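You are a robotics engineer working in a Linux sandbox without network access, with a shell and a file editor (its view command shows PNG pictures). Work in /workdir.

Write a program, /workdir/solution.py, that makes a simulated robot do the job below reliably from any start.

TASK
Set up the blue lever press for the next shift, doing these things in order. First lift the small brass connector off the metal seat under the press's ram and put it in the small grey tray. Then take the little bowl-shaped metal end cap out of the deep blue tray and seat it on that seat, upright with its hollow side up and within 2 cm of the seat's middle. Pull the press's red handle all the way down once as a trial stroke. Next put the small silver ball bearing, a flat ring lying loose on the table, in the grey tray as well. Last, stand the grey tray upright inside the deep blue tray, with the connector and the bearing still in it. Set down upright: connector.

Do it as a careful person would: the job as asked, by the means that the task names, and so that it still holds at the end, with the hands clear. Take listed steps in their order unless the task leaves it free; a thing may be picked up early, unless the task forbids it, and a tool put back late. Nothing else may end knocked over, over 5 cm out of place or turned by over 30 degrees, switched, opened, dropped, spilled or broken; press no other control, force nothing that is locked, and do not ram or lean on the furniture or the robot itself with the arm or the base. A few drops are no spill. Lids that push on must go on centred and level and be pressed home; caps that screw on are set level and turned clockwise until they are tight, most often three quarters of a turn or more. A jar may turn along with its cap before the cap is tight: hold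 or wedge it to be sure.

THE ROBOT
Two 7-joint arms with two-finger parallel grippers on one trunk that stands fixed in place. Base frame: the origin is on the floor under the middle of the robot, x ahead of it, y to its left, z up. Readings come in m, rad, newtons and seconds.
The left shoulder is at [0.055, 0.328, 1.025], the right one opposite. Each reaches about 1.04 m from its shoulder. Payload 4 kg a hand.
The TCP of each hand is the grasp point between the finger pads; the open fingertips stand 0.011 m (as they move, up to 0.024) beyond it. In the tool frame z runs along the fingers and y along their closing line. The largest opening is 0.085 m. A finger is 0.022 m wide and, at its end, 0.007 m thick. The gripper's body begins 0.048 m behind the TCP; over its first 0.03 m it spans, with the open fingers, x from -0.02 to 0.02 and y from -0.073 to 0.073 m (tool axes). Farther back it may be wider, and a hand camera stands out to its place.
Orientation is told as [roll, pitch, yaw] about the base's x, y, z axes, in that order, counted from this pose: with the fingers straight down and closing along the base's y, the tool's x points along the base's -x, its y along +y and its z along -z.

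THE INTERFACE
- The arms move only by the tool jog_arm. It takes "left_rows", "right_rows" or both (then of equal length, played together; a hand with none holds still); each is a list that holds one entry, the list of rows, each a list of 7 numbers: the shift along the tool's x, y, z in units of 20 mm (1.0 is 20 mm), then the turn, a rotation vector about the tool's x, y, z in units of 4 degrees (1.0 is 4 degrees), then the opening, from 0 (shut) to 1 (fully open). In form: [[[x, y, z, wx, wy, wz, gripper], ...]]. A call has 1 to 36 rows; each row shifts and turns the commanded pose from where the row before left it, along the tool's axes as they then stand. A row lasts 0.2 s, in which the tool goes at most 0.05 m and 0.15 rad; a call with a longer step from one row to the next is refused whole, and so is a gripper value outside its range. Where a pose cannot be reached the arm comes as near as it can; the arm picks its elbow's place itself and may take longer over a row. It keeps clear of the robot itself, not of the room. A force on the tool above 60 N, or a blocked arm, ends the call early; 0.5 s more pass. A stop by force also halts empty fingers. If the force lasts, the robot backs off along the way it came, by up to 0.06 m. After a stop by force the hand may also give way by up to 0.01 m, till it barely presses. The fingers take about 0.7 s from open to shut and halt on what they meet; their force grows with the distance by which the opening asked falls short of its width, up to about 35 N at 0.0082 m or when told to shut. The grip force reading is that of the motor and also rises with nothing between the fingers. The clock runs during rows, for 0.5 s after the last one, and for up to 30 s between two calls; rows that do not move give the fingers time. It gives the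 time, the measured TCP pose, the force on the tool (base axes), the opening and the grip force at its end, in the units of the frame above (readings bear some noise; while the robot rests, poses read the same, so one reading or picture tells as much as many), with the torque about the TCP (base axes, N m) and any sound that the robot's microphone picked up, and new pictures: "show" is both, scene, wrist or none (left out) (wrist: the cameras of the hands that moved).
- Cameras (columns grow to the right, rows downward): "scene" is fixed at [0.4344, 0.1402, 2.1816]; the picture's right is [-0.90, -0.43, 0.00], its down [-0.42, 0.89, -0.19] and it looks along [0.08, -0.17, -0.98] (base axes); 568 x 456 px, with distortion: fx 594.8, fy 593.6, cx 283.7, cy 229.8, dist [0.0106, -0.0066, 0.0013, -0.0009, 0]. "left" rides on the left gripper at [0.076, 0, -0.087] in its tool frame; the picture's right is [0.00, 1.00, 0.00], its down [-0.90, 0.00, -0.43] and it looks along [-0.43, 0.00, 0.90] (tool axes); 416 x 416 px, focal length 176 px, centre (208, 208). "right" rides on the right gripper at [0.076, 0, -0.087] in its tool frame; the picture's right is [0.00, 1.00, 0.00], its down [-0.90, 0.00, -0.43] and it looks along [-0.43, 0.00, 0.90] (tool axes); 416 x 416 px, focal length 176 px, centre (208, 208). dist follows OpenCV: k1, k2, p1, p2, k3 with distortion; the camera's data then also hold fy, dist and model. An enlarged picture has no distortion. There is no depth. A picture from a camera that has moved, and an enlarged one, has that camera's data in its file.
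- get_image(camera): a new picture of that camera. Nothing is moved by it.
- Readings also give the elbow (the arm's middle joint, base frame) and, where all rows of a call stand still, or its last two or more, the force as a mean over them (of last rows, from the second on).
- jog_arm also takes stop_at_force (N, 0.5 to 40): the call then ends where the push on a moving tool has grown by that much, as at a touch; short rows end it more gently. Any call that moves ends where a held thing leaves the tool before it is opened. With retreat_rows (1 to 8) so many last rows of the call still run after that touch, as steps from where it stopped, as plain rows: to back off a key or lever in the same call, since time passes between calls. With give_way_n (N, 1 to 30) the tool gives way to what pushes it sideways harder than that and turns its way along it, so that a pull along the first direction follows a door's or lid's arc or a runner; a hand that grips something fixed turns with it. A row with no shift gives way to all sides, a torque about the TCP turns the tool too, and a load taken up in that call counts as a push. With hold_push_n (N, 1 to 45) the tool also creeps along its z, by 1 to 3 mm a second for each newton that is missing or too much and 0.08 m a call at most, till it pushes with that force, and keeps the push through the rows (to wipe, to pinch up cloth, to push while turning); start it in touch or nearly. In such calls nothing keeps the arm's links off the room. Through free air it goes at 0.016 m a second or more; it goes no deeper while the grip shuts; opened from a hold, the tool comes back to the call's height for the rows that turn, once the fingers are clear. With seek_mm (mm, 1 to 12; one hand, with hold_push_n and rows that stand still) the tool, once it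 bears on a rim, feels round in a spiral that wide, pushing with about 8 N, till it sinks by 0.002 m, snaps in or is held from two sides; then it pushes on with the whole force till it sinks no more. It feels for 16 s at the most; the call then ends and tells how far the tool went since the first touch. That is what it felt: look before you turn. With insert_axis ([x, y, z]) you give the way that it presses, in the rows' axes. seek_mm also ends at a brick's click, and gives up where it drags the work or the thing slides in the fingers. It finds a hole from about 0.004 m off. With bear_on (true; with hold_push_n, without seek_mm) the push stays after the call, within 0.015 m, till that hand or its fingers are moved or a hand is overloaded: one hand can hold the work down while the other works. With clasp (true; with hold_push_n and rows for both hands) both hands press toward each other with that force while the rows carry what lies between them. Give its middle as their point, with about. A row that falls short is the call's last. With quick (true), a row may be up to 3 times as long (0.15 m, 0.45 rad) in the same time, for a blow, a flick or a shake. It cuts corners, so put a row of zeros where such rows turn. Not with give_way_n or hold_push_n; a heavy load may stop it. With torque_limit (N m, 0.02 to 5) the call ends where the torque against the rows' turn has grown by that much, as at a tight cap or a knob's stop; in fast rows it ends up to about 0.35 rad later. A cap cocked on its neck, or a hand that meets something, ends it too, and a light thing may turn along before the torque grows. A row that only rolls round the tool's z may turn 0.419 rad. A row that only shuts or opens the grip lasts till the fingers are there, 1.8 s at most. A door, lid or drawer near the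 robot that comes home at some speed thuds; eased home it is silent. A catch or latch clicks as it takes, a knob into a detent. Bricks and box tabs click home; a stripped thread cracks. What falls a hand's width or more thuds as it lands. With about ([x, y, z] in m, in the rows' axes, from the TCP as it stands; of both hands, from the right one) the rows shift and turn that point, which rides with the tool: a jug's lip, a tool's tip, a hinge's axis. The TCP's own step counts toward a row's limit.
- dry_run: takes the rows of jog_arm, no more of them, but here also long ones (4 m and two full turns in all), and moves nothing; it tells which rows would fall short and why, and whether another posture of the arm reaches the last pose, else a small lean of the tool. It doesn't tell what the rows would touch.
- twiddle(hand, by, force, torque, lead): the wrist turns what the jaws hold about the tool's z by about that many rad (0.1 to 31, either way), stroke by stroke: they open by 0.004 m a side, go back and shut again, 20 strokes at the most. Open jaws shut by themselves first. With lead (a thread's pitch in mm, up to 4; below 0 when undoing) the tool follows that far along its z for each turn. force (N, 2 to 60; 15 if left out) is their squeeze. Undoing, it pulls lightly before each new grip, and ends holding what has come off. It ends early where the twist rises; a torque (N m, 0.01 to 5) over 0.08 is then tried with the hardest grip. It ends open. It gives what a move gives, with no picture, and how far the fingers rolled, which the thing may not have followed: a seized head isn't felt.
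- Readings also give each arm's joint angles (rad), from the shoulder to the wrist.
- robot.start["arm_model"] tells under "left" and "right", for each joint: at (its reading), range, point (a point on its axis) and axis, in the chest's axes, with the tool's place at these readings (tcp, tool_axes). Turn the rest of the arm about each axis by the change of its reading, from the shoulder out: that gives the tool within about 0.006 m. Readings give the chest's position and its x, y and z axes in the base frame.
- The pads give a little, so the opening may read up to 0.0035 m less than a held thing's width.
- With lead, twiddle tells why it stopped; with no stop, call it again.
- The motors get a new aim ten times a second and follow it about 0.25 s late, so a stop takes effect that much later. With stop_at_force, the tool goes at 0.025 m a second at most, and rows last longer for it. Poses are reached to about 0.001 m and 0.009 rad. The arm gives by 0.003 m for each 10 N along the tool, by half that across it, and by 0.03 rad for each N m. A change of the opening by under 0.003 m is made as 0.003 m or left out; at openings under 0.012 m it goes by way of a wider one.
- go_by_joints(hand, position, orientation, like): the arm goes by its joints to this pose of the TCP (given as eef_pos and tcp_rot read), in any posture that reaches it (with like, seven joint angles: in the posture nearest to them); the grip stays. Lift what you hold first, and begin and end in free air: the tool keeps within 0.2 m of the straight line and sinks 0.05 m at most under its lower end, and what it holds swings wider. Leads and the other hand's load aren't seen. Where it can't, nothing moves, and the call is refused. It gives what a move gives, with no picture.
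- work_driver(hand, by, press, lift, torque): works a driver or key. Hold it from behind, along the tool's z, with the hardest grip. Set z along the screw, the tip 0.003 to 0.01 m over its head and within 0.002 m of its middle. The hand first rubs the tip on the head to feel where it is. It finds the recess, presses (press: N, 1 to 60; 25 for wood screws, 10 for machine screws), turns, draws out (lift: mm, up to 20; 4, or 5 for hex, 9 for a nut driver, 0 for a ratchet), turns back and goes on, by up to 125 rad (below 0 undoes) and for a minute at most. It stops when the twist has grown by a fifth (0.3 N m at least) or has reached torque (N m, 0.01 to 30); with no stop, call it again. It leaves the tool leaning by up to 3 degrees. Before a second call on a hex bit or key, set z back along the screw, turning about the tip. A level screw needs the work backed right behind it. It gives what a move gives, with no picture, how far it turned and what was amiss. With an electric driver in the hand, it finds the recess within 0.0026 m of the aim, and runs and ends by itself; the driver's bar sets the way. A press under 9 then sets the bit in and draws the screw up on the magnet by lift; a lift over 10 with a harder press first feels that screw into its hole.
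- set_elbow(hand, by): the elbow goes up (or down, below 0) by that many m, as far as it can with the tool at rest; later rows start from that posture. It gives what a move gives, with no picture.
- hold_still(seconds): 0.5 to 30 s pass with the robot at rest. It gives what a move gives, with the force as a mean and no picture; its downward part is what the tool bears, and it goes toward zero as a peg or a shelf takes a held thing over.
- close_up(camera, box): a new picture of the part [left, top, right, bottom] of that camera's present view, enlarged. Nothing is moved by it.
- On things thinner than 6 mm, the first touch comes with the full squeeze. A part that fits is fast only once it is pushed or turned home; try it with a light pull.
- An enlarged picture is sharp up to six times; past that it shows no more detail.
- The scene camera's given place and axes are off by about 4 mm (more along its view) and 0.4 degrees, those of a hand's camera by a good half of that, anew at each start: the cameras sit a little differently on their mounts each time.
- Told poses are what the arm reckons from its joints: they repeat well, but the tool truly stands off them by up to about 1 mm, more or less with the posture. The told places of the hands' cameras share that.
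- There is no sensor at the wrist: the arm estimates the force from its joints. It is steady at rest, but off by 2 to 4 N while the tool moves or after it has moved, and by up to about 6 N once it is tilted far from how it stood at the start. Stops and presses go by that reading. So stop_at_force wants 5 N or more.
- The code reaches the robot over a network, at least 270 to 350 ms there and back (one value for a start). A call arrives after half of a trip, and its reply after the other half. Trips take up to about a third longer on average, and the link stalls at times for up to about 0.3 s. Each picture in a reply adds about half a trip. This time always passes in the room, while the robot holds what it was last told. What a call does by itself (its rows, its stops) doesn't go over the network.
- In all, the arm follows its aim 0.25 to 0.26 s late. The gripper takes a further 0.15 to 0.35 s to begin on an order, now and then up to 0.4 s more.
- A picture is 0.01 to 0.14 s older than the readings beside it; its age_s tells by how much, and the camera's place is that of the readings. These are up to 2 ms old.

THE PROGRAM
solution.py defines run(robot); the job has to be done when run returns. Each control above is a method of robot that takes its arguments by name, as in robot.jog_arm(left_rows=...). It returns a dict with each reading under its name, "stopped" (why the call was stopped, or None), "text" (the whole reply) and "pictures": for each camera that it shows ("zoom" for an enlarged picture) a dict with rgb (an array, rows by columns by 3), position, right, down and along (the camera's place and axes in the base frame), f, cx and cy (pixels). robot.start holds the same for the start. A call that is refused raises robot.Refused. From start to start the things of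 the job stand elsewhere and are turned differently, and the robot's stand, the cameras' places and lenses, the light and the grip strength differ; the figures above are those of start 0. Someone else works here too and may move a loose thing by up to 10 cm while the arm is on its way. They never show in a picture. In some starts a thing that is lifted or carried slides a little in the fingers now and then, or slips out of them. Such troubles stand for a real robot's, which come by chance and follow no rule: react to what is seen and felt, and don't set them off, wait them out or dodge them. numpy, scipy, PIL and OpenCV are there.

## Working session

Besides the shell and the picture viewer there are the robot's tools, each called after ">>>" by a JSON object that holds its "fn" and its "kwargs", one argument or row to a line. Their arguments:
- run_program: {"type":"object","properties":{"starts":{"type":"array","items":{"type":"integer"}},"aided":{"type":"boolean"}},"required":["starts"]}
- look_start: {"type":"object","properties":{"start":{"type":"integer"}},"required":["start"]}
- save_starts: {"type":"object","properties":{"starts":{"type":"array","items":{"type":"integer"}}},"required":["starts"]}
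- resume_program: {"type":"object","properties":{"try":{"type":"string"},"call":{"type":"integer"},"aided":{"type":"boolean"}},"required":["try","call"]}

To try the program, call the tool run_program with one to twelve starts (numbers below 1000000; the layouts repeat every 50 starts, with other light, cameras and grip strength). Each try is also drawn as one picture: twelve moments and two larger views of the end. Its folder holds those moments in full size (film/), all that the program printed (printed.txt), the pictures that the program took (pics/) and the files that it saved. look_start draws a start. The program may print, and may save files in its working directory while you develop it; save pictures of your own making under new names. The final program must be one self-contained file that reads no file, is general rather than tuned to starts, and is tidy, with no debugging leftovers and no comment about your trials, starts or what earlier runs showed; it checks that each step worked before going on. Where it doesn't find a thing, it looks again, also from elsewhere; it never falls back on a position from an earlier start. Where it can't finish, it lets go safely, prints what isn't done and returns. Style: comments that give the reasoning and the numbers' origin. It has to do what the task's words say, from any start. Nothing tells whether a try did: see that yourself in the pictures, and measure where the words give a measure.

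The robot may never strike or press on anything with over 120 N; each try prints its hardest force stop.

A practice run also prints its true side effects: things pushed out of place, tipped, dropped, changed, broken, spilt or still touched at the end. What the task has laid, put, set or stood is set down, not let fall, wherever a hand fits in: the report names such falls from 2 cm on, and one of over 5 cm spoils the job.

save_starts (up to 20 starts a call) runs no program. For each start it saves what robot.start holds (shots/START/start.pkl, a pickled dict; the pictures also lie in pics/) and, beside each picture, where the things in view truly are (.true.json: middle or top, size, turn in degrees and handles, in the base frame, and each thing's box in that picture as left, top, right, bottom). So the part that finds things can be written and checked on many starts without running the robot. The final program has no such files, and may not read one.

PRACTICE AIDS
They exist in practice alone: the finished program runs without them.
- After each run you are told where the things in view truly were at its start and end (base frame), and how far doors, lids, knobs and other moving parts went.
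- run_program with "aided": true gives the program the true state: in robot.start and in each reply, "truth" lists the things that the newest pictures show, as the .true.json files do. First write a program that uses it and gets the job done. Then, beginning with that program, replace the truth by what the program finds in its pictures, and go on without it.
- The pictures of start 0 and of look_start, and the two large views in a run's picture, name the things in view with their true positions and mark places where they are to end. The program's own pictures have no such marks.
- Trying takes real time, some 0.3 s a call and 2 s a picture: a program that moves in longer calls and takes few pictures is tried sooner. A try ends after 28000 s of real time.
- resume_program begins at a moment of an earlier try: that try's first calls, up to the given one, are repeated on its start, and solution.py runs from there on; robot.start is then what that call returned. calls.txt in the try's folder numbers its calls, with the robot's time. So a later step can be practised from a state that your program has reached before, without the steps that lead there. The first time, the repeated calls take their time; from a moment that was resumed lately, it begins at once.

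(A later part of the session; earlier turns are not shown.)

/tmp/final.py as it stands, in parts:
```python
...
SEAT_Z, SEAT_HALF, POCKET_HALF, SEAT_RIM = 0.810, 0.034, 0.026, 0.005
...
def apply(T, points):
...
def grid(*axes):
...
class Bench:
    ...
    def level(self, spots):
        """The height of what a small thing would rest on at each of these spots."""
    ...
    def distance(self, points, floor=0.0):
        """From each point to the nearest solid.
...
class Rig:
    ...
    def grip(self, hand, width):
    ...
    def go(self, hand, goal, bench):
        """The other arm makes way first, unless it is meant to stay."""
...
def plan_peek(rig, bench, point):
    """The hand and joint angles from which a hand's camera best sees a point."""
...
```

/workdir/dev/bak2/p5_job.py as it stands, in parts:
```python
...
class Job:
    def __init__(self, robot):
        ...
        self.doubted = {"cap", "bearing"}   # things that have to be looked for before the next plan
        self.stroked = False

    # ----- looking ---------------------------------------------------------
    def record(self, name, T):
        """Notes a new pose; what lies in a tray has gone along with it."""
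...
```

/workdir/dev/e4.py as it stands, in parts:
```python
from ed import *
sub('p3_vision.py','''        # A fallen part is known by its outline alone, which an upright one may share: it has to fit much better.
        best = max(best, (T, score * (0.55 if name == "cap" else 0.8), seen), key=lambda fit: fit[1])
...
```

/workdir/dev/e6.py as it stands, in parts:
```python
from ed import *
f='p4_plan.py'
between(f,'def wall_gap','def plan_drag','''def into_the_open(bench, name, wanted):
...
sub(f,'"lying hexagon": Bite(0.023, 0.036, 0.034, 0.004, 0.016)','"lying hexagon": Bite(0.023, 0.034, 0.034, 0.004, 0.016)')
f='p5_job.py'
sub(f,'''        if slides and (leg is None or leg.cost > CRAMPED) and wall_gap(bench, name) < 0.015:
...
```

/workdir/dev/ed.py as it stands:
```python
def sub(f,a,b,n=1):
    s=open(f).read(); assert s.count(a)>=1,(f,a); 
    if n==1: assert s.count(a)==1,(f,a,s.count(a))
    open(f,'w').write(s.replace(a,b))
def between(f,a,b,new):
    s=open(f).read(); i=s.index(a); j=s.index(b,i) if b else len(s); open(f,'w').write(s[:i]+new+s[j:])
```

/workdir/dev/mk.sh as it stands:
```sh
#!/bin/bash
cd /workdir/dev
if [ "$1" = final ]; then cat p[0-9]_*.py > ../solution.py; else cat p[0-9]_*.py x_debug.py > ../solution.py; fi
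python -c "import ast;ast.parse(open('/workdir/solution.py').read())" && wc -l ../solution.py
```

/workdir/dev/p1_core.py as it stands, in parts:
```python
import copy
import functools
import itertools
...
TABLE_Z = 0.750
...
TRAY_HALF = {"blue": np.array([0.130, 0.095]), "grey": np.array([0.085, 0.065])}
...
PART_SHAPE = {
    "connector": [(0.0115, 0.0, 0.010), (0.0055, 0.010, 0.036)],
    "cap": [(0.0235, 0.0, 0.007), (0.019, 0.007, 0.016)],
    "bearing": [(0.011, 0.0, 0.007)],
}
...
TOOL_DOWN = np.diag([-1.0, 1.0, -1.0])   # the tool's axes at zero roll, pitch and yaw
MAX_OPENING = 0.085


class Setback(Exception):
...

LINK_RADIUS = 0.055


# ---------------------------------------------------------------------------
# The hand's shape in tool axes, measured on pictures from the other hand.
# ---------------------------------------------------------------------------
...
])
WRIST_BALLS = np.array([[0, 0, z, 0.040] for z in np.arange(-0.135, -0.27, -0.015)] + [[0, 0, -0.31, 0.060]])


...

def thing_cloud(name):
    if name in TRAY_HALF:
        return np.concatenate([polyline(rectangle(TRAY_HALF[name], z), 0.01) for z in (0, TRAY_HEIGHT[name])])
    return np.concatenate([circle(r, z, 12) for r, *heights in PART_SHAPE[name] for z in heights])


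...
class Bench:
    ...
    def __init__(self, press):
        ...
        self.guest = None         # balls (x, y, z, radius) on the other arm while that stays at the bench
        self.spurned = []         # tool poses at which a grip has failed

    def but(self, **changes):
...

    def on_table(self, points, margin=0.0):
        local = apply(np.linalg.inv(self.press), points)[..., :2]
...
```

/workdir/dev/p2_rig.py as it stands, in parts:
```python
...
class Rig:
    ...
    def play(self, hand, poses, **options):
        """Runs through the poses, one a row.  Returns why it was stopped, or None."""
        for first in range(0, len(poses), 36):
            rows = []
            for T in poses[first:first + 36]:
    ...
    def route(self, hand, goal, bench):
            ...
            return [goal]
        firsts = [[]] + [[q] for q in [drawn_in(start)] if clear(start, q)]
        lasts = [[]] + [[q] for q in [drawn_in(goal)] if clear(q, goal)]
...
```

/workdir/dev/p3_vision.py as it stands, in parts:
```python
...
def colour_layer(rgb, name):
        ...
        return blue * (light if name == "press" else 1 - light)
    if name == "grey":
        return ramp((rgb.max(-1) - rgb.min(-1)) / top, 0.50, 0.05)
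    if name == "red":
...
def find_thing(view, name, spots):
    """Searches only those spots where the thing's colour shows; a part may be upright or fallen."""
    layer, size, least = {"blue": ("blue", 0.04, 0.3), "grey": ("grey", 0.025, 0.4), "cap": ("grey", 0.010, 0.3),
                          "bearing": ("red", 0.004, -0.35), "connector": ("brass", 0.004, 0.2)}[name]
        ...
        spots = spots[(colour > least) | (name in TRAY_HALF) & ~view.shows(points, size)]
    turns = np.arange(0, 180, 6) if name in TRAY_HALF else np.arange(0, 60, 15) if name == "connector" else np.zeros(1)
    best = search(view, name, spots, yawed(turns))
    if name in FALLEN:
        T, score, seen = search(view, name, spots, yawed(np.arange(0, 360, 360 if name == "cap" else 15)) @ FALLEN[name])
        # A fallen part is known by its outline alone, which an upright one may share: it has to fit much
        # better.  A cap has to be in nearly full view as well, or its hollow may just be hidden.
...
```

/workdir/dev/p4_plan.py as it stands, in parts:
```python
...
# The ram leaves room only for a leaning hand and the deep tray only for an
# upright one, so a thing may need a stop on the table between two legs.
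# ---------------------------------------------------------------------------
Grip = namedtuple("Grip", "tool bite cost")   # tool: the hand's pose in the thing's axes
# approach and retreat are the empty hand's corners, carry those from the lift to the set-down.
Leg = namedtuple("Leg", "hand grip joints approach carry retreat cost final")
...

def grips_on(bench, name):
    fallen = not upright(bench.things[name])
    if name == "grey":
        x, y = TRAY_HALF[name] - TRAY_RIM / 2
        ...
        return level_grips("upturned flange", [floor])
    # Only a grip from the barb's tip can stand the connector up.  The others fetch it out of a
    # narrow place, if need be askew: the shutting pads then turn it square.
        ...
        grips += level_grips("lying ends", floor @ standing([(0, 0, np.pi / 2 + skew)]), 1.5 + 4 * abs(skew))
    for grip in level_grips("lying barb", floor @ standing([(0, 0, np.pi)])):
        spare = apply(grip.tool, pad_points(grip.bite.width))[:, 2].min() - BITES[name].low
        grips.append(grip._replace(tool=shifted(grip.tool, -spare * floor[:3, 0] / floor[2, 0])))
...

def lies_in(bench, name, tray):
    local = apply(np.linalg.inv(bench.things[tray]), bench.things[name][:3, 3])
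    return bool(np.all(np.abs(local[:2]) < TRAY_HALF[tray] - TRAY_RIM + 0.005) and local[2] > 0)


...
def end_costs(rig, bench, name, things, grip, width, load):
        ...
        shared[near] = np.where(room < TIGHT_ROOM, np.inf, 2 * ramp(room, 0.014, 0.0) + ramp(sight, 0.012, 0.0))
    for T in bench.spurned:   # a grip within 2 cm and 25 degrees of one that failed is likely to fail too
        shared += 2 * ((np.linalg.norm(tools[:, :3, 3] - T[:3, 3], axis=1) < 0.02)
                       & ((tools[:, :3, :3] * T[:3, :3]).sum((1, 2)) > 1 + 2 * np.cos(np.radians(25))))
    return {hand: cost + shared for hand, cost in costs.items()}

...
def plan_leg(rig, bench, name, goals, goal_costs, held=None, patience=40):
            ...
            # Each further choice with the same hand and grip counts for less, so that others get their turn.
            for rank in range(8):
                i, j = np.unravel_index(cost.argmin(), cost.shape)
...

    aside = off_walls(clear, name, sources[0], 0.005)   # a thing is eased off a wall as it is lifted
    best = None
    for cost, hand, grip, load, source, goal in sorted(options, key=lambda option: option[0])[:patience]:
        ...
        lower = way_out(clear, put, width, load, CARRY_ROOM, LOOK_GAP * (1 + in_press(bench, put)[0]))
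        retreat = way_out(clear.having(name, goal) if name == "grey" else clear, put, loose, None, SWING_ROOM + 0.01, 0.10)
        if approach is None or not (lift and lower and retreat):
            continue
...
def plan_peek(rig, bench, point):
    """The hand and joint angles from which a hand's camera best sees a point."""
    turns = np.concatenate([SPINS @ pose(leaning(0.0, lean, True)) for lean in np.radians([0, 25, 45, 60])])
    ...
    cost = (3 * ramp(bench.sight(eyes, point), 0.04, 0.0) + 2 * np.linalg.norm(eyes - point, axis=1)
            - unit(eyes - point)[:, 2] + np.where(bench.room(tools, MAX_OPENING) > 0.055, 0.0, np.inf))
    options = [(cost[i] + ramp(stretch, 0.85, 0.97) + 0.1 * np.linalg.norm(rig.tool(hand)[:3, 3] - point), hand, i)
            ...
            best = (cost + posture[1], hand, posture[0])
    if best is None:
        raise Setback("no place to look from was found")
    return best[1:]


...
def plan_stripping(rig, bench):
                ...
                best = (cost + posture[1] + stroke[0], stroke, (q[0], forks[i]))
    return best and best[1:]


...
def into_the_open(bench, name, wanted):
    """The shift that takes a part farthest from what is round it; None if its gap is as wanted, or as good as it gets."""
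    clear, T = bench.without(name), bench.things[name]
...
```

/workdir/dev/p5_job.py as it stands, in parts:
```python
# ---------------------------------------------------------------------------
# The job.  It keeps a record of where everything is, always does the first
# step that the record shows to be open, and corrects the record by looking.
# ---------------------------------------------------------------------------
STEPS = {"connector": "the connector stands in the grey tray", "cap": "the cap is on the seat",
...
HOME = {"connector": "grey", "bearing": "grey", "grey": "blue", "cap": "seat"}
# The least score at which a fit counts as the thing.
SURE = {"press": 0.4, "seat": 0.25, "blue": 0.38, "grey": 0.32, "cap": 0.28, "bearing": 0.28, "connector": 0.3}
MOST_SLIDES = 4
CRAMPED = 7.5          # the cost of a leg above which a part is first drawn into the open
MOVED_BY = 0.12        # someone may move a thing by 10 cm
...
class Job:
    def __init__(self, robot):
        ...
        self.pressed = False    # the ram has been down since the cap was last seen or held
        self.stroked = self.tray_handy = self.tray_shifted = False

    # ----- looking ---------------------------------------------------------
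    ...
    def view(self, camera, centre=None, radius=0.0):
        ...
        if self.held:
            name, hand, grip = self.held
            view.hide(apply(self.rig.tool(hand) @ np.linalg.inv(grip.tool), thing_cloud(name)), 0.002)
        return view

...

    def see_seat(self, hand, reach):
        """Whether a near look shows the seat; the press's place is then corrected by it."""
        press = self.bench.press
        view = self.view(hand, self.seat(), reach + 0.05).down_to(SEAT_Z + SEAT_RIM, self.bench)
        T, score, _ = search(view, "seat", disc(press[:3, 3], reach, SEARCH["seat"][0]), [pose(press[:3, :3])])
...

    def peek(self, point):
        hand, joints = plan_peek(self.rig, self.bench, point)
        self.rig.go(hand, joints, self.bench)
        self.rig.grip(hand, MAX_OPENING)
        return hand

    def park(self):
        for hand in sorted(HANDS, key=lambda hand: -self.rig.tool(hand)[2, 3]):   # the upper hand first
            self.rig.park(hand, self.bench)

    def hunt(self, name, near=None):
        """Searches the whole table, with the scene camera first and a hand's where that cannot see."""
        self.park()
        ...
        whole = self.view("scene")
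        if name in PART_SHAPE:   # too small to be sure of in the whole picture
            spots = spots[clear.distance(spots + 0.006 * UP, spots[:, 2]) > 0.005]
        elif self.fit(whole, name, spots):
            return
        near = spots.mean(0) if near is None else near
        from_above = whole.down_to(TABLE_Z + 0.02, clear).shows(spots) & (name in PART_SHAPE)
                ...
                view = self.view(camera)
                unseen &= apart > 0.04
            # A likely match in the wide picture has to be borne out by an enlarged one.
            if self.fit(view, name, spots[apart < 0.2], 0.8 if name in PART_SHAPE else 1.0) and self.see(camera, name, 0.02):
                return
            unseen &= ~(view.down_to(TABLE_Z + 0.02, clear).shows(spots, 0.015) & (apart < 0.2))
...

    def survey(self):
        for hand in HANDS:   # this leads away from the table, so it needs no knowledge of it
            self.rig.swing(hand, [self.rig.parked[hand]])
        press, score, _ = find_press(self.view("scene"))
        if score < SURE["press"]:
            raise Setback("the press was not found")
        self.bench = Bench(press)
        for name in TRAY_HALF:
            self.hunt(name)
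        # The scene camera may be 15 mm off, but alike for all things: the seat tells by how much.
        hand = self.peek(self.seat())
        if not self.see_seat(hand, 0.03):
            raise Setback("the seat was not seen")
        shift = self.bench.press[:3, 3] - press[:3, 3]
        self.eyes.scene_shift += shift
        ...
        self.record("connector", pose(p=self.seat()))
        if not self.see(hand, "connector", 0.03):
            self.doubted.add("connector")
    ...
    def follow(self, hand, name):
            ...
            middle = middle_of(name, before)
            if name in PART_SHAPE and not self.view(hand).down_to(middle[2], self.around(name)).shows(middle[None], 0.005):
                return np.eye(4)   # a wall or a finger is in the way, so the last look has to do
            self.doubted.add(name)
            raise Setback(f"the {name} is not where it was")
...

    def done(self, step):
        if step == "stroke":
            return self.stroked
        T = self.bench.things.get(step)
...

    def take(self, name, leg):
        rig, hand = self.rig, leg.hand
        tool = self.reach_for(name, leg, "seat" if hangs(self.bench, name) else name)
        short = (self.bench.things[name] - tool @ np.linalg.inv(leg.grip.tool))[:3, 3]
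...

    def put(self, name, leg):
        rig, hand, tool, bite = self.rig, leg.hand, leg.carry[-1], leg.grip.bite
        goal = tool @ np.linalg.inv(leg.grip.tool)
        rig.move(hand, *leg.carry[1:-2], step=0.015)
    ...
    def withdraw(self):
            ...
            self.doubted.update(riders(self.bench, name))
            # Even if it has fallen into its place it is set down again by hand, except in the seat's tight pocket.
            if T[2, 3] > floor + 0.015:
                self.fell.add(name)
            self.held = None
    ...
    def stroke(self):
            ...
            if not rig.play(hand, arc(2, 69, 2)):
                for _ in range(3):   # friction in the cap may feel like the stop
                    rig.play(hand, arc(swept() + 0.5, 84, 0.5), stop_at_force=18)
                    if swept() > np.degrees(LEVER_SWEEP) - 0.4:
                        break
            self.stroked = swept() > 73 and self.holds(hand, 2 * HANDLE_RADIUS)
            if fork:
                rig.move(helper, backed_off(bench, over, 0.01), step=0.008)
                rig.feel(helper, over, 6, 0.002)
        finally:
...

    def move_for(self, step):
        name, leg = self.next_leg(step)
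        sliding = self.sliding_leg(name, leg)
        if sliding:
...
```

```bash
cd /workdir/dev; cat > e7.py <<'EOF'
from ed import *
# ---- p1
sub('p1_core.py','import copy\n','''"""Sets up the lever press for the next shift.

The connector goes from the seat into the grey tray, the cap from the blue tray onto the
seat, the handle is pulled once, the bearing joins the connector, and the grey tray goes
into the blue one.

The program keeps a record of where everything is, found by fitting the things' known
shapes to its pictures.  It always does the first step that the record shows to be open,
with a grip and a path checked against a model of the arms and the bench, and then looks
at the result.  After a slip, a missed grip or a moved thing it looks again and plans anew.
"""
import copy
''')
sub('p1_core.py','''        self.spurned = []         # tool poses at which a grip has failed
''','''        self.spurned = []         # tool poses at which a grip or a look has failed
''')
sub('p1_core.py','''    def on_table(self, points, margin=0.0):''','''    def failures_near(self, tools, reach):
        """For each tool pose: how many of the spurned ones lie within reach and within 25 degrees of it."""
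        return sum((np.linalg.norm(tools[:, :3, 3] - T[:3, 3], axis=1) < reach)
                   & ((tools[:, :3, :3] * T[:3, :3]).sum((1, 2)) > 1 + 2 * np.cos(np.radians(25)))
                   for T in self.spurned)

    def on_table(self, points, margin=0.0):''')
sub('p1_core.py','''WRIST_BALLS = np.array([[0, 0, z, 0.040] for z in np.arange(-0.135, -0.27, -0.015)] + [[0, 0, -0.31, 0.060]])''',
'''WRIST_BALLS = np.array([[0, 0, z, 0.040] for z in np.arange(-0.135, -0.27, -0.015)]
                       + [[0, 0, -0.31, 0.060]])                            # (x, y, z, radius)''')
sub('p1_core.py','''def thing_cloud(name):
''','''def thing_cloud(name):
    """Points on a thing's outlines, in its own axes."""
''')
sub('p1_core.py','''

LINK_RADIUS = 0.055

''','''
''')
sub('p1_core.py','''MAX_OPENING = 0.085
''','''MAX_OPENING = 0.085
LINK_RADIUS = 0.055                      # of the arms' links, at their thickest
''')
# ---- p2
sub('p2_rig.py','''        for first in range(0, len(poses), 36):
''','''        for first in range(0, len(poses), 36):   # a call takes 36 rows, in units of 20 mm and 4 degrees
''')
sub('p2_rig.py','''        firsts = [[]] + [[q]''','''        # Else by way of poses drawn up and in at the two ends, and a random one between, ever farther off.
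        firsts = [[]] + [[q]''')
# ---- p3
sub('p3_vision.py','''    turns = np.arange(0, 180, 6) if name in TRAY_HALF else np.arange(0, 60, 15) if name == "connector" else np.zeros(1)
    best = search(view, name, spots, yawed(turns))
    if name in FALLEN:
        T, score, seen = search(view, name, spots, yawed(np.arange(0, 360, 360 if name == "cap" else 15)) @ FALLEN[name])
''','''    turns = range(0, 180, 6) if name in TRAY_HALF else range(0, 60, 15) if name == "connector" else [0]
    best = search(view, name, spots, yawed(turns))
    if name in FALLEN:
        turns = range(0, 360, 15) if name == "connector" else [0]
        T, score, seen = search(view, name, spots, yawed(turns) @ FALLEN[name])
''')
sub('p3_vision.py','''    layer, size, least = {''','''    # The colour layer, the size of the patch that it is averaged over, and the least that it has to show.
    layer, size, least = {''')
# ---- p4
sub('p4_plan.py','''# upright one, so a thing may need a stop on the table between two legs.
''','''# upright one, so a thing may need a stop on the table between two legs.
# Costs rank the choices: 1 stands for one margin (of room, reach, joint range
# or sight) that is all but used up.
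''')
sub('p4_plan.py','''def grips_on(bench, name):
''','''def grips_on(bench, name):
    """The grips that suit a thing as it lies now."""
''')
sub('p4_plan.py','''    if name == "grey":
        x, y = TRAY_HALF''','''    if name == "grey":   # by the middle of a wall, so that it hangs level
        x, y = TRAY_HALF''')
sub('p4_plan.py','''def lies_in(bench, name, tray):
''','''def lies_in(bench, name, tray):
    if name not in bench.things:
        return False
''')
sub('p4_plan.py','''    for T in bench.spurned:   # a grip within 2 cm and 25 degrees of one that failed is likely to fail too
        shared += 2 * ((np.linalg.norm(tools[:, :3, 3] - T[:3, 3], axis=1) < 0.02)
                       & ((tools[:, :3, :3] * T[:3, :3]).sum((1, 2)) > 1 + 2 * np.cos(np.radians(25))))
''','''    shared += 2 * bench.failures_near(tools, 0.02)   # a grip much like one that failed is likely to fail too
''')
sub('p4_plan.py','''            for rank in range(8):''','''            for _ in range(8):''')
sub('p4_plan.py','''        retreat = way_out(clear.having(name, goal) if name == "grey" else clear, put, loose, None, SWING_ROOM + 0.01, 0.10)
''','''        after = clear.having(name, goal) if name == "grey" else clear
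        retreat = way_out(after, put, loose, None, SWING_ROOM + 0.01, 0.10)
''')
sub('p4_plan.py','''    aside = off_walls(clear, name, sources[0], 0.005)   # a thing is eased off a wall as it is lifted
''','''    # Only the ends have been weighed so far; the cheapest choices now have their whole way checked.
    aside = off_walls(clear, name, sources[0], 0.005)   # a thing is eased off a wall as it is lifted
''')
sub('p4_plan.py','''            - unit(eyes - point)[:, 2] + np.where(bench.room(tools, MAX_OPENING) > 0.055, 0.0, np.inf))''',
'''            - unit(eyes - point)[:, 2] + 2 * bench.failures_near(tools, 0.12)
            + np.where(bench.room(tools, MAX_OPENING) > 0.055, 0.0, np.inf))''')
sub('p4_plan.py','''    """The shift that takes a part farthest from what is round it; None if its gap is as wanted, or as good as it gets."""''',
'''    """The shift that takes a part farthest from what is round it; None if its gap is as wanted or cannot grow."""''')
sub('p4_plan.py','''    # Only a grip from the barb's tip can stand''','''    # Only a grip from the barb's tip can stand''')
sub('p4_plan.py','''    for grip in level_grips("lying barb", floor @ standing([(0, 0, np.pi)])):
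''','''    for grip in level_grips("lying barb", floor @ standing([(0, 0, np.pi)])):   # as far up as the hexagon allows
''')
# ---- p5
sub('p5_job.py','''# The job.  It keeps a record of where everything is, always does the first
# step that the record shows to be open, and corrects the record by looking.
''','''# The job.
''')
sub('p5_job.py','''# The least score at which a fit counts as the thing.
''','''# The least score at which a fit counts as the thing; one in plain view scores about twice this.
''')
sub('p5_job.py','''MOST_SLIDES = 4
''','''MOST_SLIDES = 4        # tries at sliding a part before it is taken, or left, as it lies
''')
sub('p5_job.py','''            if self.fit(view, name, spots[apart < 0.2], 0.8 if name in PART_SHAPE else 1.0) and self.see(camera, name, 0.02):
''','''            likely = self.fit(view, name, spots[apart < 0.2], 0.8 if name in PART_SHAPE else 1.0)
            if likely and self.see(camera, name, 0.02):
''')
sub('p5_job.py','''            if name in PART_SHAPE and not self.view(hand).down_to(middle[2], self.around(name)).shows(middle[None], 0.005):
                return np.eye(4)   # a wall or a finger is in the way, so the last look has to do
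''','''            if name in PART_SHAPE:
                view = self.view(hand).down_to(middle[2], self.around(name))
                if not view.shows(middle[None], 0.005):
                    return np.eye(4)   # a wall or a finger is in the way, so the last look has to do
''')
sub('p5_job.py','''    def survey(self):
''','''    def survey(self):
        """Finds the press, the trays and the connector."""
''')
sub('p5_job.py','''        press, score, _ = find_press(self.view("scene"))
        if score < SURE["press"]:
            raise Setback("the press was not found")
        self.bench = Bench(press)
''','''        for view in (self.view("scene"), *(self.eyes.first[hand] for hand in HANDS)):
            press, score, _ = find_press(view)
            if score >= SURE["press"]:
                break
        else:
            raise Setback("the press was not found")
        self.bench = Bench(press)
''')
sub('p5_job.py','''        hand = self.peek(self.seat())
        if not self.see_seat(hand, 0.03):
            raise Setback("the seat was not seen")
''','''        for _ in range(3):
            hand = self.peek(self.seat())
            if self.see_seat(hand, 0.03):
                break
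            self.bench.spurned.append(self.rig.tool(hand))
        else:
            raise Setback("the seat was not seen")
''')
sub('p5_job.py','''            # Even if it has fallen into its place it is set down again by hand, except in the seat's tight pocket.
            if T[2, 3] > floor + 0.015:
''','''            if T[2, 3] > floor + 0.015:   # what has fallen into a tray is taken again and set down by hand
''')
sub('p5_job.py','''            name, hand, grip = self.held
            self.rig.feel(hand, shifted(self.rig.aim[hand], -0.3 * UP), 6, 0.004)
''','''            _, hand, grip = self.held
            self.rig.blocked(hand, shifted(self.rig.aim[hand], (TABLE_Z - self.rig.aim[hand][2, 3]) * UP), 6, 0.004)
''')
sub('p5_job.py','''    def take(self, name, leg):
''','''    def take(self, name, leg):
        """Grips a thing, checks the grip by its width, and lifts it a little."""
''')
sub('p5_job.py','''    def put(self, name, leg):
''','''    def put(self, name, leg):
        """Carries the held thing to its place, looks at that place, and lowers the thing till it touches."""
''')
sub('p5_job.py','''    def move_for(self, step):
''','''    def move_for(self, step):
        """Makes the next leg that this step calls for."""
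''')
sub('p5_job.py','''    def done(self, step):
''','''    def done(self, step):
        """Whether the record shows this step done."""
''')
sub('p5_job.py','''        self.stroked = self.tray_handy = self.tray_shifted = False
''','''        self.stroked = False
        self.tray_handy = False     # the grey tray stands where one leg takes it into the blue one
        self.tray_shifted = False   # it has already been moved once to make way
''')
sub('p5_job.py','''            self.stroked = swept() > 73 and''','''            # The ram bottoms at 76 degrees, or at 74 in a cap that is off centre by its play.
            self.stroked = swept() > 73 and''')
EOF
PYTHONPATH=. python e7.py; awk 'length>120{print FILENAME":"FNR": "length}' p[0-9]_*.py; sed -n 80,140p x_debug.py; cat hook_stage.py.txt | head -30
```

```text
          t and 'err %s tilt %s' % ((T[:3, 3] - [*t['centre'][:2], t['foot_top_z'][0]]) * 1e3, t['tilt']))
    return g
Job.in_hand = _i
import os
_adv = Job.advance
def _a(self):
    st = {k: v for k, v in vars(self).items() if k not in ('rig', 'eyes', 'bench', 'held')}
    st['_bench'] = self.bench and dict(vars(self.bench)); st['_held'] = self.held and (self.held[0], self.held[1], (self.held[2].tool, tuple(self.held[2].bite), self.held[2].cost))
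    st['_rig'] = dict(asked=self.rig.asked, aim=self.rig.aim); st['_eyes'] = dict(mount=self.eyes.mount, scene_shift=self.eyes.scene_shift)
    pickle.dump(st, open('state_%03d.pkl' % _D['n'], 'wb'))
    return _adv(self)
Job.advance = _a
_jinit = Job.__init__
def _j(self, robot):
    if 'arm_model' in robot.start and robot.start['t'] < 1:
        pickle.dump({k: v for k, v in robot.start.items() if k != 'truth'}, open('first.pkl', 'wb'))
        _jinit(self, robot)
        if os.path.exists('/workdir/dev/hook0.py'): exec(open('/workdir/dev/hook0.py').read(), globals(), {'job': self})
        return
    def _far(line):
        calls = open('/workdir/runs/%s/calls.txt' % line[0]).read()
        aim = pickle.load(open('/workdir/runs/%s/state_%03d.pkl' % (line[0], int(line[1])), 'rb'))['_rig']['aim']
        return sum(np.linalg.norm(aim[h][:3, 3] - robot.start[h + '_eef_pos']) for h in HANDS) + 1e-3 * abs(float(line[2]) - robot.start['t'])
    run_dir, n = min((l.split() for l in open('/workdir/dev/resume.txt') if l.strip()), key=_far)[:2]
    print('resumed', run_dir, n)
    now = robot.start; robot.start = pickle.load(open('/workdir/runs/%s/first.pkl' % run_dir, 'rb'))
    pickle.dump(robot.start, open('first.pkl', 'wb'))
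    st = pickle.load(open('/workdir/runs/%s/state_%03d.pkl' % (run_dir, int(n)), 'rb')); _D['n'] = int(n)
    self.rig = Rig(robot); self.eyes = Eyes.__new__(Eyes); self.eyes.rig = self.rig
    self.eyes.first = {c: View(p) for c, p in robot.start['pictures'].items()}; self.eyes.first_tool = {h: self.rig.tool(h) for h in HANDS}
    vars(self.eyes).update(st.pop('_eyes')); vars(self.rig).update(st.pop('_rig'))
    self.rig.state = robot.hold_still(seconds=0.5)
    self.slides = Counter(); self.missing = set(); self.bench = Bench(None); vars(self.bench).update(st.pop('_bench')); h = st.pop('_held')
    self.held = h and (h[0], h[1], Grip(h[2][0], Bite(*h[2][1]), h[2][2])); vars(self).update(st); self.tray_shifted = False
    if os.path.exists('/workdir/dev/hook.py'): exec(open('/workdir/dev/hook.py').read(), globals(), {'job': self})
Job.__init__ = _j
_run = run
def run(robot):
    try: _run(_Spy(robot))
    except Exception: print(traceback.format_exc())
    finally: pickle.dump(_LOG, open('log.pkl', 'wb'))
    print('END #%d t%.0f [%.0fs]' % (_D['n'], _D['t'], time.time() - _D['t0']))
def _exp(job):
    rig = job.rig
    job.survey(); job.find('cap'); job.find('bearing'); job.doubted.clear()
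    def where(n, tray):
        t = _D['truth'].get(n); return t and (apply(np.linalg.inv(job.bench.things[tray]), t['centre']), t['tilt'])
    def drag_to(name, target, leads):
        B = job.bench; clear = B.without(name); T = B.things[name]
        top = np.array([*apply(T, 0.005 * UP)[:2], apply(T, thing_cloud(name))[:, 2].max()])
        full = (target - top) * [1, 1, 0]
        for share in (1, 0.9, 0.8, 0.7, 0.6):
            shift = full * share
            goals = (pose(B.press[:3, :3], top + shift + np.outer(leads, unit(full)))[:, None] @ SPINS).reshape(-1, 4, 4)
            leg = plan_short_leg(rig, clear, name, level_grips('fingertip'), goals, 0.0, shift)
            if leg: print('STAGE drag', name, share); job.slide(name, leg); job.find(name); job.doubted.discard(name); return
        print('STAGE no drag', name)
    try:
        B = job.bench; G = B.things['grey']
        leg = plan_transfer(rig, B, 'connector'); hand = leg.hand
        job.take('connector', leg); rig.move(hand, *leg.carry[1:-2], step=0.015)
        tool = rig.aim[hand]; y = tool[:3, 1]
        R = min((turn(s * np.radians(68) * y) @ tool[:3, :3] for s in (1, -1)), key=lambda R: R[2, 2])
        new = pose(R); Tn = new @ np.linalg.inv(leg.grip.tool)
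        low = min(apply(Tn, thing_cloud('connector'))[:, 2].min(), apply(new, hand_cloud(0.011)[0])[:, 2].min())
        new = shifted(new, apply(G, [0, 0, TRAY_FLOOR + 0.003]) - [*middle_of('connector', Tn)[:2], low])
        rig.move(hand, shifted(tool, 0.05 * UP), shifted(new, 0.10 * UP), new, step=0.012)
        rig.grip(hand, 0.045); job.held = None; rig.move(hand, shifted(new, 0.12 * UP))
        job.record('connector', G @ pose(p=TRAY_FLOOR * UP)); job.see(hand, 'connector', 0.04)
        print('STAGE', where('connector', 'grey'))
        G = job.bench.things['grey']; T = job.bench.things['connector']
        sx = -np.sign(T[:3, 2] @ G[:3, 0]); sy = -np.sign(T[:3, 2] @ G[:3, 1])
```

```bash
cd /workdir/dev; sed -i 's/one in plain view scores about twice this\./one in plain view scores 0.45 to 0.75./' p5_job.py; cat > t_pk.py <<'EOF'
from t_plan import *
for s in (0,6,15,20):
    rig,B=setup(s); bad=[]; n=0
    sp=apply(B.press,grid(np.arange(-0.54,0.22,0.125),np.arange(-0.34,0.42,0.125),[0.0])); sp[:,2]=B.level(sp[:,:2]); sp=sp[B.distance(sp+0.006*UP,sp[:,2])>0.005]
    for p in sp:
        n+=1
        try: plan_peek(rig,B,p)
        except Setback: bad.append(apply(np.linalg.inv(B.press),p)[:2].round(2).tolist())
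    print(s,n,bad,flush=True)
EOF
OMP_NUM_THREADS=1 timeout 500 python t_pk.py
```

```text
0 46 [[0.08, 0.03], [0.21, -0.09], [0.21, 0.03]]
6 46 [[0.09, 0.03], [0.09, 0.16], [0.09, 0.29], [0.08, 0.41], [0.21, -0.09], [0.21, 0.04], [0.21, 0.16], [0.21, 0.28], [0.21, 0.41]]
15 46 [[0.08, 0.03], [0.21, -0.09], [0.21, 0.03], [0.21, 0.16]]
20 47 [[0.08, 0.04], [0.09, 0.16], [0.08, 0.28], [0.09, 0.41], [0.21, -0.09], [0.21, 0.04], [0.21, 0.16], [0.21, 0.28], [0.21, 0.41]]
```

```bash
cd /workdir/dev; cat > e7.py <<'EOF'
from ed import *
sub('p4_plan.py','''    if best is None:
        raise Setback("no place to look from was found")
    return best[1:]
''','''    return best and best[1:]
''')
sub('p4_plan.py','''best sees a point."""''','''best sees a point; None if neither can."""''')
between('p5_job.py','    def peek(self, point):','    def park(self):','''    def peek(self, point):
        """Brings a hand's camera to bear on a point and names it; where neither can, the scene camera has to do."""
        plan = plan_peek(self.rig, self.bench, point)
        if plan is None:
            self.park()
            return "scene"
        hand, joints = plan
        self.rig.go(hand, joints, self.bench)
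        self.rig.grip(hand, MAX_OPENING)
        return hand

''')
sub('p5_job.py','''                unseen &= apart > 0.04
''','''                unseen &= apart > (0.04 if camera in HANDS else 0.12)
''')
sub('p5_job.py','''            hand = self.peek(self.seat())
            if self.see_seat(hand, 0.03):
                break
            self.bench.spurned.append(self.rig.tool(hand))
''','''            camera = self.peek(self.seat())
            if self.see_seat(camera, 0.03):
                break
            self.bench.spurned += [self.rig.tool(hand) for hand in HANDS]
''')
sub('p5_job.py','''        if not self.see(hand, "connector", 0.03):''','''        if not self.see(camera, "connector", 0.03):''')
sub('p5_job.py','''            hand = self.peek(self.seat())
            self.see_seat(hand, 0.008)
            things[name][2, 3] = SEAT_Z
            self.pressed = not self.see(hand, name, CAP_SEATED) and under_ram''','''            camera = self.peek(self.seat())
            self.see_seat(camera, 0.008)
            things[name][2, 3] = SEAT_Z
            self.pressed = not self.see(camera, name, CAP_SEATED) and under_ram''')
sub('p5_job.py','''    def see_seat(self, hand, reach):''','''    def see_seat(self, camera, reach):''')
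sub('p5_job.py','''        view = self.view(hand, self.seat(), reach + 0.05)''','''        view = self.view(camera, self.seat(), reach + 0.05)''')
EOF
PYTHONPATH=. python e7.py; awk 'length>120{print FILENAME":"FNR": "length}' p[0-9]_*.py; ./mk.sh
# A practice hook: give up while the connector is in the hand, and once fail to see the seat and the press, to run those paths.
cat > hook0.py <<'EOF'
def _hook(job):
    seen = Counter()
    fp = find_press
    def find_press2(view):
        seen['p'] += 1
        return (None, 0.0, 0.0) if seen['p'] == 1 else fp(view)
    globals()['find_press'] = find_press2
    ss = Job.see_seat
    def see_seat(self, camera, reach):
        seen['s'] += 1
        print('see_seat from', camera, self.rig.tool(camera)[:3, 3])
        return seen['s'] > 1 and ss(self, camera, reach)
    Job.see_seat = see_seat
    ct = Job.check_trays
    def check_trays(self):
        if self.held: raise Setback('staged trouble')
        ct(self)
    Job.check_trays = check_trays
_hook(job)
EOF
```

```text
2158 ../solution.py
```

>>> {"fn": "run_program", "kwargs": {
  "starts": [3,15],
  "aided": true
}}

```text
start 3: the program ran to its end; ended at 171 s after 62 calls; force stops 0; side effects: none; picture: runs/042_start3/film.png
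truly, at the start (base frame, m): hose connector middle [0.827, -0.213, 0.828], turned -178.0 degrees; ball bearing tray inside top [0.721, 0.305, 0.757], turned -32.0 degrees; end cap middle [0.446, -0.038, 0.765], turned 132.0 degrees; lever press nest top [0.82, -0.212, 0.81], turned -135.0 degrees; lever press handle middle [0.776, -0.224, 1.313], turned to -0.0 degrees (shut 0.0, open 80.0); ball bearing middle [0.457, 0.103, 0.753], turned -54.0 degrees; ball bearing tray middle [0.721, 0.305, 0.772], turned -32.0 degrees; end cap tray inside top [0.424, -0.057, 0.757], turned 134.0 degrees; end cap tray middle [0.424, -0.057, 0.805], turned 134.0 degrees
truly, at the end (base frame, m): hose connector middle [0.725, 0.326, 0.775], turned -114.0 degrees; ball bearing tray inside top [0.721, 0.305, 0.757], turned -33.0 degrees; end cap middle [0.446, -0.038, 0.765], turned 132.0 degrees; lever press nest top [0.82, -0.212, 0.81], turned -135.0 degrees; lever press handle middle [0.776, -0.224, 1.313], turned to -0.0 degrees (shut 0.0, open 80.0); ball bearing middle [0.457, 0.103, 0.753], turned -54.0 degrees; ball bearing tray middle [0.721, 0.305, 0.772], turned -33.0 degrees; end cap tray inside top [0.424, -0.057, 0.757], turned 134.0 degrees
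truly, parts that move: lever press handle turns from 0 (shut) to 80 (open) degrees: -0 at the start, -0 to -0 on the way, -0 at the end; lever press ram slides from 0 (shut) to 80 (open) mm: -0 at the start, -0 to -0 on the way, -0 at the end
staged trouble; looking again
staged trouble; looking again
staged trouble; looking again
staged trouble; looking again
staged trouble; looking again
staged trouble; looking again
Not done, or not confirmed: the connector stands in the grey tray; the cap is on the seat; the trial stroke is made; the bearing is in the grey tray; the grey tray stands in the blue one
END #62 t170 [371s]

start 15: the program ran to its end; ended at 332 s after 158 calls; force stops 0; side effects: none; picture: runs/042_start15/film.png
truly, at the start (base frame, m): hose connector middle [0.793, 0.416, 0.828], turned -111.0 degrees; ball bearing tray inside top [0.473, 0.652, 0.757], turned -17.0 degrees; end cap middle [0.454, 0.173, 0.765], turned 26.0 degrees; lever press nest top [0.78, 0.43, 0.81], turned -90.0 degrees; lever press handle middle [0.757, 0.39, 1.313], turned to -0.0 degrees (shut 0.0, open 80.0); ball bearing middle [0.286, 0.417, 0.753], turned -72.0 degrees; ball bearing tray middle [0.473, 0.652, 0.772], turned -17.0 degrees; end cap tray inside top [0.442, 0.199, 0.757], turned 29.0 degrees; end cap tray middle [0.442, 0.199, 0.805], turned 29.0 degrees; lever press ram middle [0.78, 0.43, 1.054], slid to -0.0 (shut 0.0, open 0.08)
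truly, at the end (base frame, m): hose connector middle [0.592, 0.497, 0.768], turned 155.0 degrees; ball bearing tray inside top [0.473, 0.652, 0.757], turned -17.0 degrees; end cap middle [0.454, 0.173, 0.765], turned 26.0 degrees; lever press nest top [0.78, 0.43, 0.81], turned -90.0 degrees; lever press handle middle [0.757, 0.39, 1.313], turned to -0.0 degrees (shut 0.0, open 80.0); ball bearing middle [0.286, 0.417, 0.753], turned -72.0 degrees; ball bearing tray middle [0.473, 0.652, 0.772], turned -17.0 degrees; end cap tray inside top [0.442, 0.199, 0.757], turned 29.0 degrees; plain trigger housing middle [0.321, -0.79, 0.765], turned 12.0 degrees
truly, parts that move: lever press handle turns from 0 (shut) to 80 (open) degrees: -0 at the start, -0 to -0 on the way, -0 at the end; lever press ram slides from 0 (shut) to 80 (open) mm: -0 at the start, -0 to -0 on the way, -0 at the end
the left hand was stopped: stopped in row 17 (left hand): th
the connector has been moved; looking again
the left hand was stopped: stopped in row 30 (left hand): th
the connector has been moved; looking again
staged trouble; looking again
staged trouble; looking again
staged trouble; looking again
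staged trouble; looking again
staged trouble; looking again
staged trouble; looking again
Not done, or not confirmed: the connector stands in the grey tray; the cap is on the seat; the trial stroke is made; the bearing is in the grey tray; the grey tray stands in the blue one
END #158 t332 [682s]
```

```bash
cd /workdir/dev; mv hook0.py hook_giveup.py.txt; for s in 3 15; do head -22 ../runs/042_start$s/dbg.txt | cut -c1-150; echo; done; grep -nE "looking|^#" ../runs/042_start15/dbg.txt | cut -c1-140; ./mk.sh final; grep -nE "open\(|pickle|truth|print\(" ../solution.py
```

```text
mount {'left': array([-0.001 ,  0.0001,  0.0002]), 'right': array([-0.0021, -0.0002,  0.0005])}
   #7 t11 see press     scene  s0.30 v0.40 [ 0.7426 -0.2098  0.    ] err -77.4   2.2
   #7 t11 see press     scene  s0.56 v0.54 [ 0.8185 -0.2142  0.    ] err  -1.5  -2.2
   #7 t11 see press     scene  s0.38 v0.50 [ 0.825  -0.2142  0.    ] err   5.0  -2.2
#7 t11 [24s] hunt blue
   #8 t11 see blue      scene  s0.72 v1.00 [ 0.418  -0.0551  0.75  ] 
   #8 t11 see blue      scene  s0.36 v0.53 [ 0.8237 -0.2112  0.81  ] 
#8 t11 [42s] hunt grey
   #9 t11 see grey      scene  s0.73 v1.00 [0.7158 0.305  0.75  ] err  -5.2  -0.0 yaw -0.8 dz 0
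   #9 t11 see grey      scene  s0.29 v0.45 [ 0.8756 -0.2014  0.79  ] err 154.6 -506.4 yaw 76.0 dz 40
#9 t11 [87s] peek [ 0.8185 -0.2142  0.81  ]
see_seat from left [ 0.7639 -0.1193  0.9144]
#13 t65 [145s] peek [ 0.8185 -0.2142  0.81  ]
see_seat from left [ 0.7237 -0.1595  0.9143]
   #16 t69 see seat      leftz  s0.53 v1.00 [ 0.8185 -0.2122  0.    ] err  -1.5  -0.2
   #17 t69 see connector leftz  s0.50 v1.00 [ 0.8254 -0.2129  0.81  ] err  -1.6   0.1 dz 0
#17 t69 [157s] find cap
#17 t69 [157s] hunt cap
   #22 t83 see cap       scenez s0.67 v1.00 [ 0.4394 -0.0352  0.757 ] err  -6.6   2.8 dz 0
   #23 t83 see cap       scenez s0.68 v1.00 [ 0.4393 -0.0353  0.757 ] err  -6.7   2.7 dz 0
#23 t83 [188s] find bearing
#23 t83 [188s] hunt bearing

mount {'left': array([ 0.0011, -0.0007,  0.0016]), 'right': array([-0.0014, -0.0007,  0.0006])}
   #7 t11 see press     scene  s0.50 v0.55 [0.79   0.4295 0.    ] err  10.0  -0.5
   #7 t11 see press     scene  s0.17 v0.23 [1.9607 0.8791 0.    ] err 1180.7 449.1
#7 t11 [22s] hunt blue
   #8 t11 see blue      scene  s0.69 v1.00 [0.4465 0.2132 0.75  ] 
   #8 t11 see blue      scene  s0.14 v0.70 [0.8764 0.4424 0.79  ] 
#8 t11 [35s] hunt grey
   #9 t11 see grey      scene  s0.62 v1.00 [0.4783 0.6678 0.75  ] err   5.3  15.8 yaw -0.9 dz 0
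   #9 t11 see grey      scene  s0.23 v0.44 [0.8414 0.4824 0.79  ] err 368.4 -169.6 yaw 16.3 dz 40
#9 t11 [71s] peek [0.79   0.4295 0.81  ]
see_seat from left [0.6948 0.3753 0.9152]
#15 t58 [123s] peek [0.79   0.4295 0.81  ]
see_seat from left [0.6808 0.4289 0.9149]
   #19 t66 see seat      leftz  s0.54 v1.00 [0.7822 0.4275 0.    ] err   2.2  -2.5
   #20 t66 see connector leftz  s0.50 v1.00 [0.7955 0.4133 0.81  ] err   2.5  -2.7 dz 0
   #20 t66 see connector leftz  s0.28 v1.00 [0.7873 0.4132 0.8225] err  -5.7  -2.8 (fallen model) dz 12
#20 t66 [141s] find cap
#20 t66 [141s] hunt cap
   #29 t84 see cap       scenez s0.64 v1.00 [0.4511 0.1861 0.757 ] err  -2.9  13.1 dz 0
   #30 t84 see cap       scenez s0.66 v1.00 [0.451  0.1861 0.757 ] err  -3.0  13.1 dz 0
#30 t84 [180s] find bearing
#30 t84 [180s] hunt bearing

4:#7 t11 [22s] hunt blue
7:#8 t11 [35s] hunt grey
10:#9 t11 [71s] peek [0.79   0.4295 0.81  ]
12:#15 t58 [123s] peek [0.79   0.4295 0.81  ]
17:#20 t66 [141s] find cap
18:#20 t66 [141s] hunt cap
21:#30 t84 [180s] find bearing
22:#30 t84 [180s] hunt bearing
47:#46 t84 [231s] take connector w11 left lean 60u cost 2.6 final True
53:#63 t141 [293s] put connector w11 left lean 60u cost 2.6 final True
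55:the left hand was stopped: stopped in row 17 (left hand): the held thing left the tool; the commanded pose is now the measured one; looki
56:#64 t146 [303s] withdraw 
57:#65 t147 [306s] find connector
58:#66 t147 [307s] hunt connector
63:#74 t159 [338s] take connector w36 left lean 103d cost 7.1 final False
66:the connector has been moved; looking again
67:#83 t181 [375s] withdraw 
68:#83 t181 [377s] take connector w36 left lean 103d cost 6.6 final False
76:#94 t201 [415s] put connector w36 left lean 103d cost 6.6 final False
78:the left hand was stopped: stopped in row 30 (left hand): the held thing left the tool; the commanded pose is now the measured one; looki
79:#95 t208 [433s] withdraw 
80:#97 t211 [440s] find connector
82:#98 t211 [442s] hunt connector
87:#107 t226 [478s] take connector w11 left lean 48d cost 1.9 final False
90:the connector has been moved; looking again
91:#113 t242 [506s] withdraw 
92:#113 t242 [506s] take connector w11 left lean 48d cost 1.9 final False
100:#143 t292 [589s] put connector w11 left lean 48d cost 1.9 final False
101:staged trouble; looking again
102:#145 t301 [612s] withdraw 
103:#145 t301 [612s] put connector w11 left lean 48d cost 0.6 final False
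104:staged trouble; looking again
105:#146 t303 [616s] withdraw 
106:#146 t303 [616s] put connector w11 left lean 48d cost 0.6 final False
107:staged trouble; looking again
108:#147 t304 [620s] withdraw 
109:#147 t304 [620s] put connector w11 left lean 48d cost 0.6 final False
110:staged trouble; looking again
111:#148 t306 [624s] withdraw 
112:#148 t306 [624s] put connector w11 left lean 48d cost 0.6 final False
113:staged trouble; looking again
114:#149 t307 [628s] withdraw 
115:#149 t307 [628s] put connector w11 left lean 48d cost 0.6 final False
116:staged trouble; looking again
117:#150 t309 [632s] withdraw 
120:#153 t315 [649s] withdraw 
2037 ../solution.py
1479:def into_the_open(bench, name, wanted):
1945:        shift = into_the_open(bench, name, 0.015 if leg else 0.04)
2010:                print(f"{why}; looking again")
2036:        print(f"the hands could not be taken away: {why}")
2037:    print("Not done, or not confirmed: " + "; ".join(missing) if missing else "The press is set up.")
```

```bash
cd /workdir/runs; sed -n 53,100p 042_start15/dbg.txt | cut -c1-200; ls 042_start15/pics | tr '\n' ' '
```

```text
#63 t141 [293s] put connector w11 left lean 60u cost 2.6 final True
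   #64 t146 jog_arm left [0.6308, 0.5101, 0.8702] F [-0.9, -0.7, -0.8] op 0.0 heard: thud stopped in row 17 (left hand): the held thing left the tool; the commanded pose is now the measured one
the left hand was stopped: stopped in row 17 (left hand): the held thing left the tool; the commanded pose is now the measured one; looking again
#64 t146 [303s] withdraw 
#65 t147 [306s] find connector
#66 t147 [307s] hunt connector
   #73 t159 see connector scenez s0.31 v1.00 [0.6735 0.523  0.75  ] err  -2.5   2.0 TILT 103 dz 10
   #73 t159 see connector scenez s0.48 v1.00 [0.6746 0.5182 0.7625] err  -1.4  -2.8 TILT 103 (fallen model) dz 22
   #74 t159 see connector scenez s0.26 v1.00 [0.6735 0.5236 0.75  ] err  -2.5   2.6 TILT 103 dz 10
   #74 t159 see connector scenez s0.46 v1.00 [0.6749 0.5182 0.7625] err  -1.1  -2.8 TILT 103 (fallen model) dz 22
#74 t159 [338s] take connector w36 left lean 103d cost 7.1 final False
   #83 t181 see connector leftz  s0.10 v1.00 [0.6717 0.5271 0.75  ] err  -4.3   6.1 TILT 103 dz 10
   #83 t181 see connector leftz  s0.49 v1.00 [0.6751 0.5032 0.7625] err  -0.9 -17.8 TILT 103 (fallen model) dz 22
the connector has been moved; looking again
#83 t181 [375s] withdraw 
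#83 t181 [377s] take connector w36 left lean 103d cost 6.6 final False
   #87 t187 see connector leftz  s0.14 v1.00 [0.6689 0.5135 0.75  ] err  -7.1  -7.5 TILT 103 dz 10
   #87 t187 see connector leftz  s0.43 v1.00 [0.6748 0.5033 0.7625] err  -1.2 -17.7 TILT 103 (fallen model) dz 22
   #90 t192 see connector leftz  s0.14 v1.00 [0.673  0.5119 0.75  ] err  -3.0  -9.1 TILT 103 dz 10
   #90 t192 see connector leftz  s0.41 v1.00 [0.6753 0.5036 0.7625] err  -0.7 -17.4 TILT 103 (fallen model) dz 22
   #91 t196 jog_arm left [0.6716, 0.5216, 0.785] F [-0.8, -0.1, 1.3] op 0.05 
   #92 t197 jog_arm left [0.6715, 0.5217, 0.7749] F [-0.5, -0.5, 1.2] op 0.05 
   #93 shut: 0.0372 [-0.5 -0.5  1.3]
#94 t201 [415s] put connector w36 left lean 103d cost 6.6 final False
   #95 t208 jog_arm left [0.6174, 0.5052, 0.8218] F [0.6, 0.3, -0.2] op 0.0256 stopped in row 30 (left hand): the held thing left the tool; the commanded pose is now the measured one
the left hand was stopped: stopped in row 30 (left hand): the held thing left the tool; the commanded pose is now the measured one; looking again
#95 t208 [433s] withdraw 
#97 t211 [440s] find connector
   #98 t211 see connector scenez s0.00 v0.00 [0.618  0.4922 0.75  ] err  -0.0  18.2 TILT 103 dz 10
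#98 t211 [442s] hunt connector
   #106 t226 see connector scenez s0.27 v1.00 [0.6234 0.4848 0.75  ] err   5.4  10.8 TILT 103 dz 10
   #106 t226 see connector scenez s0.49 v1.00 [0.6323 0.4857 0.7625] err  14.3  11.7 TILT 103 (fallen model) dz 22
   #107 t226 see connector scenez s0.24 v1.00 [0.6234 0.4842 0.75  ] err   5.4  10.2 TILT 103 dz 10
   #107 t226 see connector scenez s0.44 v1.00 [0.6322 0.4853 0.7625] err  14.2  11.3 TILT 103 (fallen model) dz 22
#107 t226 [478s] take connector w11 left lean 48d cost 1.9 final False
   #113 t242 see connector leftz  s0.12 v1.00 [0.6092 0.4796 0.75  ] err  -8.8   5.6 TILT 103 dz 10
   #113 t242 see connector leftz  s0.58 v1.00 [0.636  0.4696 0.7625] err  18.0  -4.4 TILT 103 (fallen model) dz 22
the connector has been moved; looking again
#113 t242 [506s] withdraw 
#113 t242 [506s] take connector w11 left lean 48d cost 1.9 final False
   #136 t278 see connector leftz  s0.18 v1.00 [0.6298 0.4726 0.75  ] err  11.8  -1.4 TILT 103 dz 10
   #136 t278 see connector leftz  s0.59 v1.00 [0.6362 0.47   0.7625] err  18.2  -4.0 TILT 103 (fallen model) dz 22
   #139 t284 see connector leftz  s0.15 v0.74 [0.6098 0.4793 0.75  ] err  -8.2   5.3 TILT 103 dz 10
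   #139 t284 see connector leftz  s0.53 v1.00 [0.6361 0.4699 0.7625] err  18.1  -4.1 TILT 103 (fallen model) dz 22
   #140 t287 jog_arm left [0.5961, 0.4766, 0.7843] F [1.5, 0.3, 1.5] op 0.022 
   #141 t289 jog_arm left [0.5963, 0.4766, 0.774] F [0.6, -0.3, 2.2] op 0.022 
   #142 shut: 0.0112 [ 0.6 -0.2  2.1]
#143 t292 [589s] put connector w11 left lean 48d cost 1.9 final False
000_left.json 000_left.png 000_right.json 000_right.png 000_scene.json 000_scene.png 001_zoom.json 001_zoom.png 002_zoom.json 002_zoom.png 008_scene.json 008_scene.png 009_scene.json 009_scene.png 010_scene.json 010_scene.png 023_zoom.json 023_zoom.png 024_zoom.json 024_zoom.png 035_scene.json 035_scene.png 036_zoom.json 036_zoom.png 037_zoom.json 037_zoom.png 038_scene.json 038_scene.png 039_zoom.json 039_zoom.png 040_zoom.json 040_zoom.png 041_zoom.json 041_zoom.png 042_zoom.json 042_zoom.png 043_zoom.json 043_zoom.png 045_zoom.json 045_zoom.png 046_zoom.json 046_zoom.png 047_zoom.json 047_zoom.png 048_zoom.json 048_zoom.png 050_zoom.json 050_zoom.png 051_zoom.json 051_zoom.png 052_zoom.json 052_zoom.png 053_zoom.json 053_zoom.png 054_zoom.json 054_zoom.png 056_zoom.json 056_zoom.png 067_scene.json 067_scene.png 068_zoom.json 068_zoom.png 071_zoom.json 071_zoom.png 080_zoom.json 080_zoom.png 087_scene.json 087_scene.png 088_zoom.json 088_zoom.png 089_zoom.json 089_zoom.png 099_scene.json 099_scene.png 100_zoom.json 100_zoom.png 103_scene.json 103_scene.png 104_zoom.json 104_zoom.png 107_zoom.json 107_zoom.png 117_zoom.json 117_zoom.png 125_scene.json 125_scene.png 126_zoom.json 126_zoom.png 127_zoom.json 127_zoom.png 133_scene.json 133_scene.png 134_zoom.json 134_zoom.png 158_scene.json 158_scene.png 159_zoom.json 159_zoom.png 162_zoom.json 162_zoom.png 
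```

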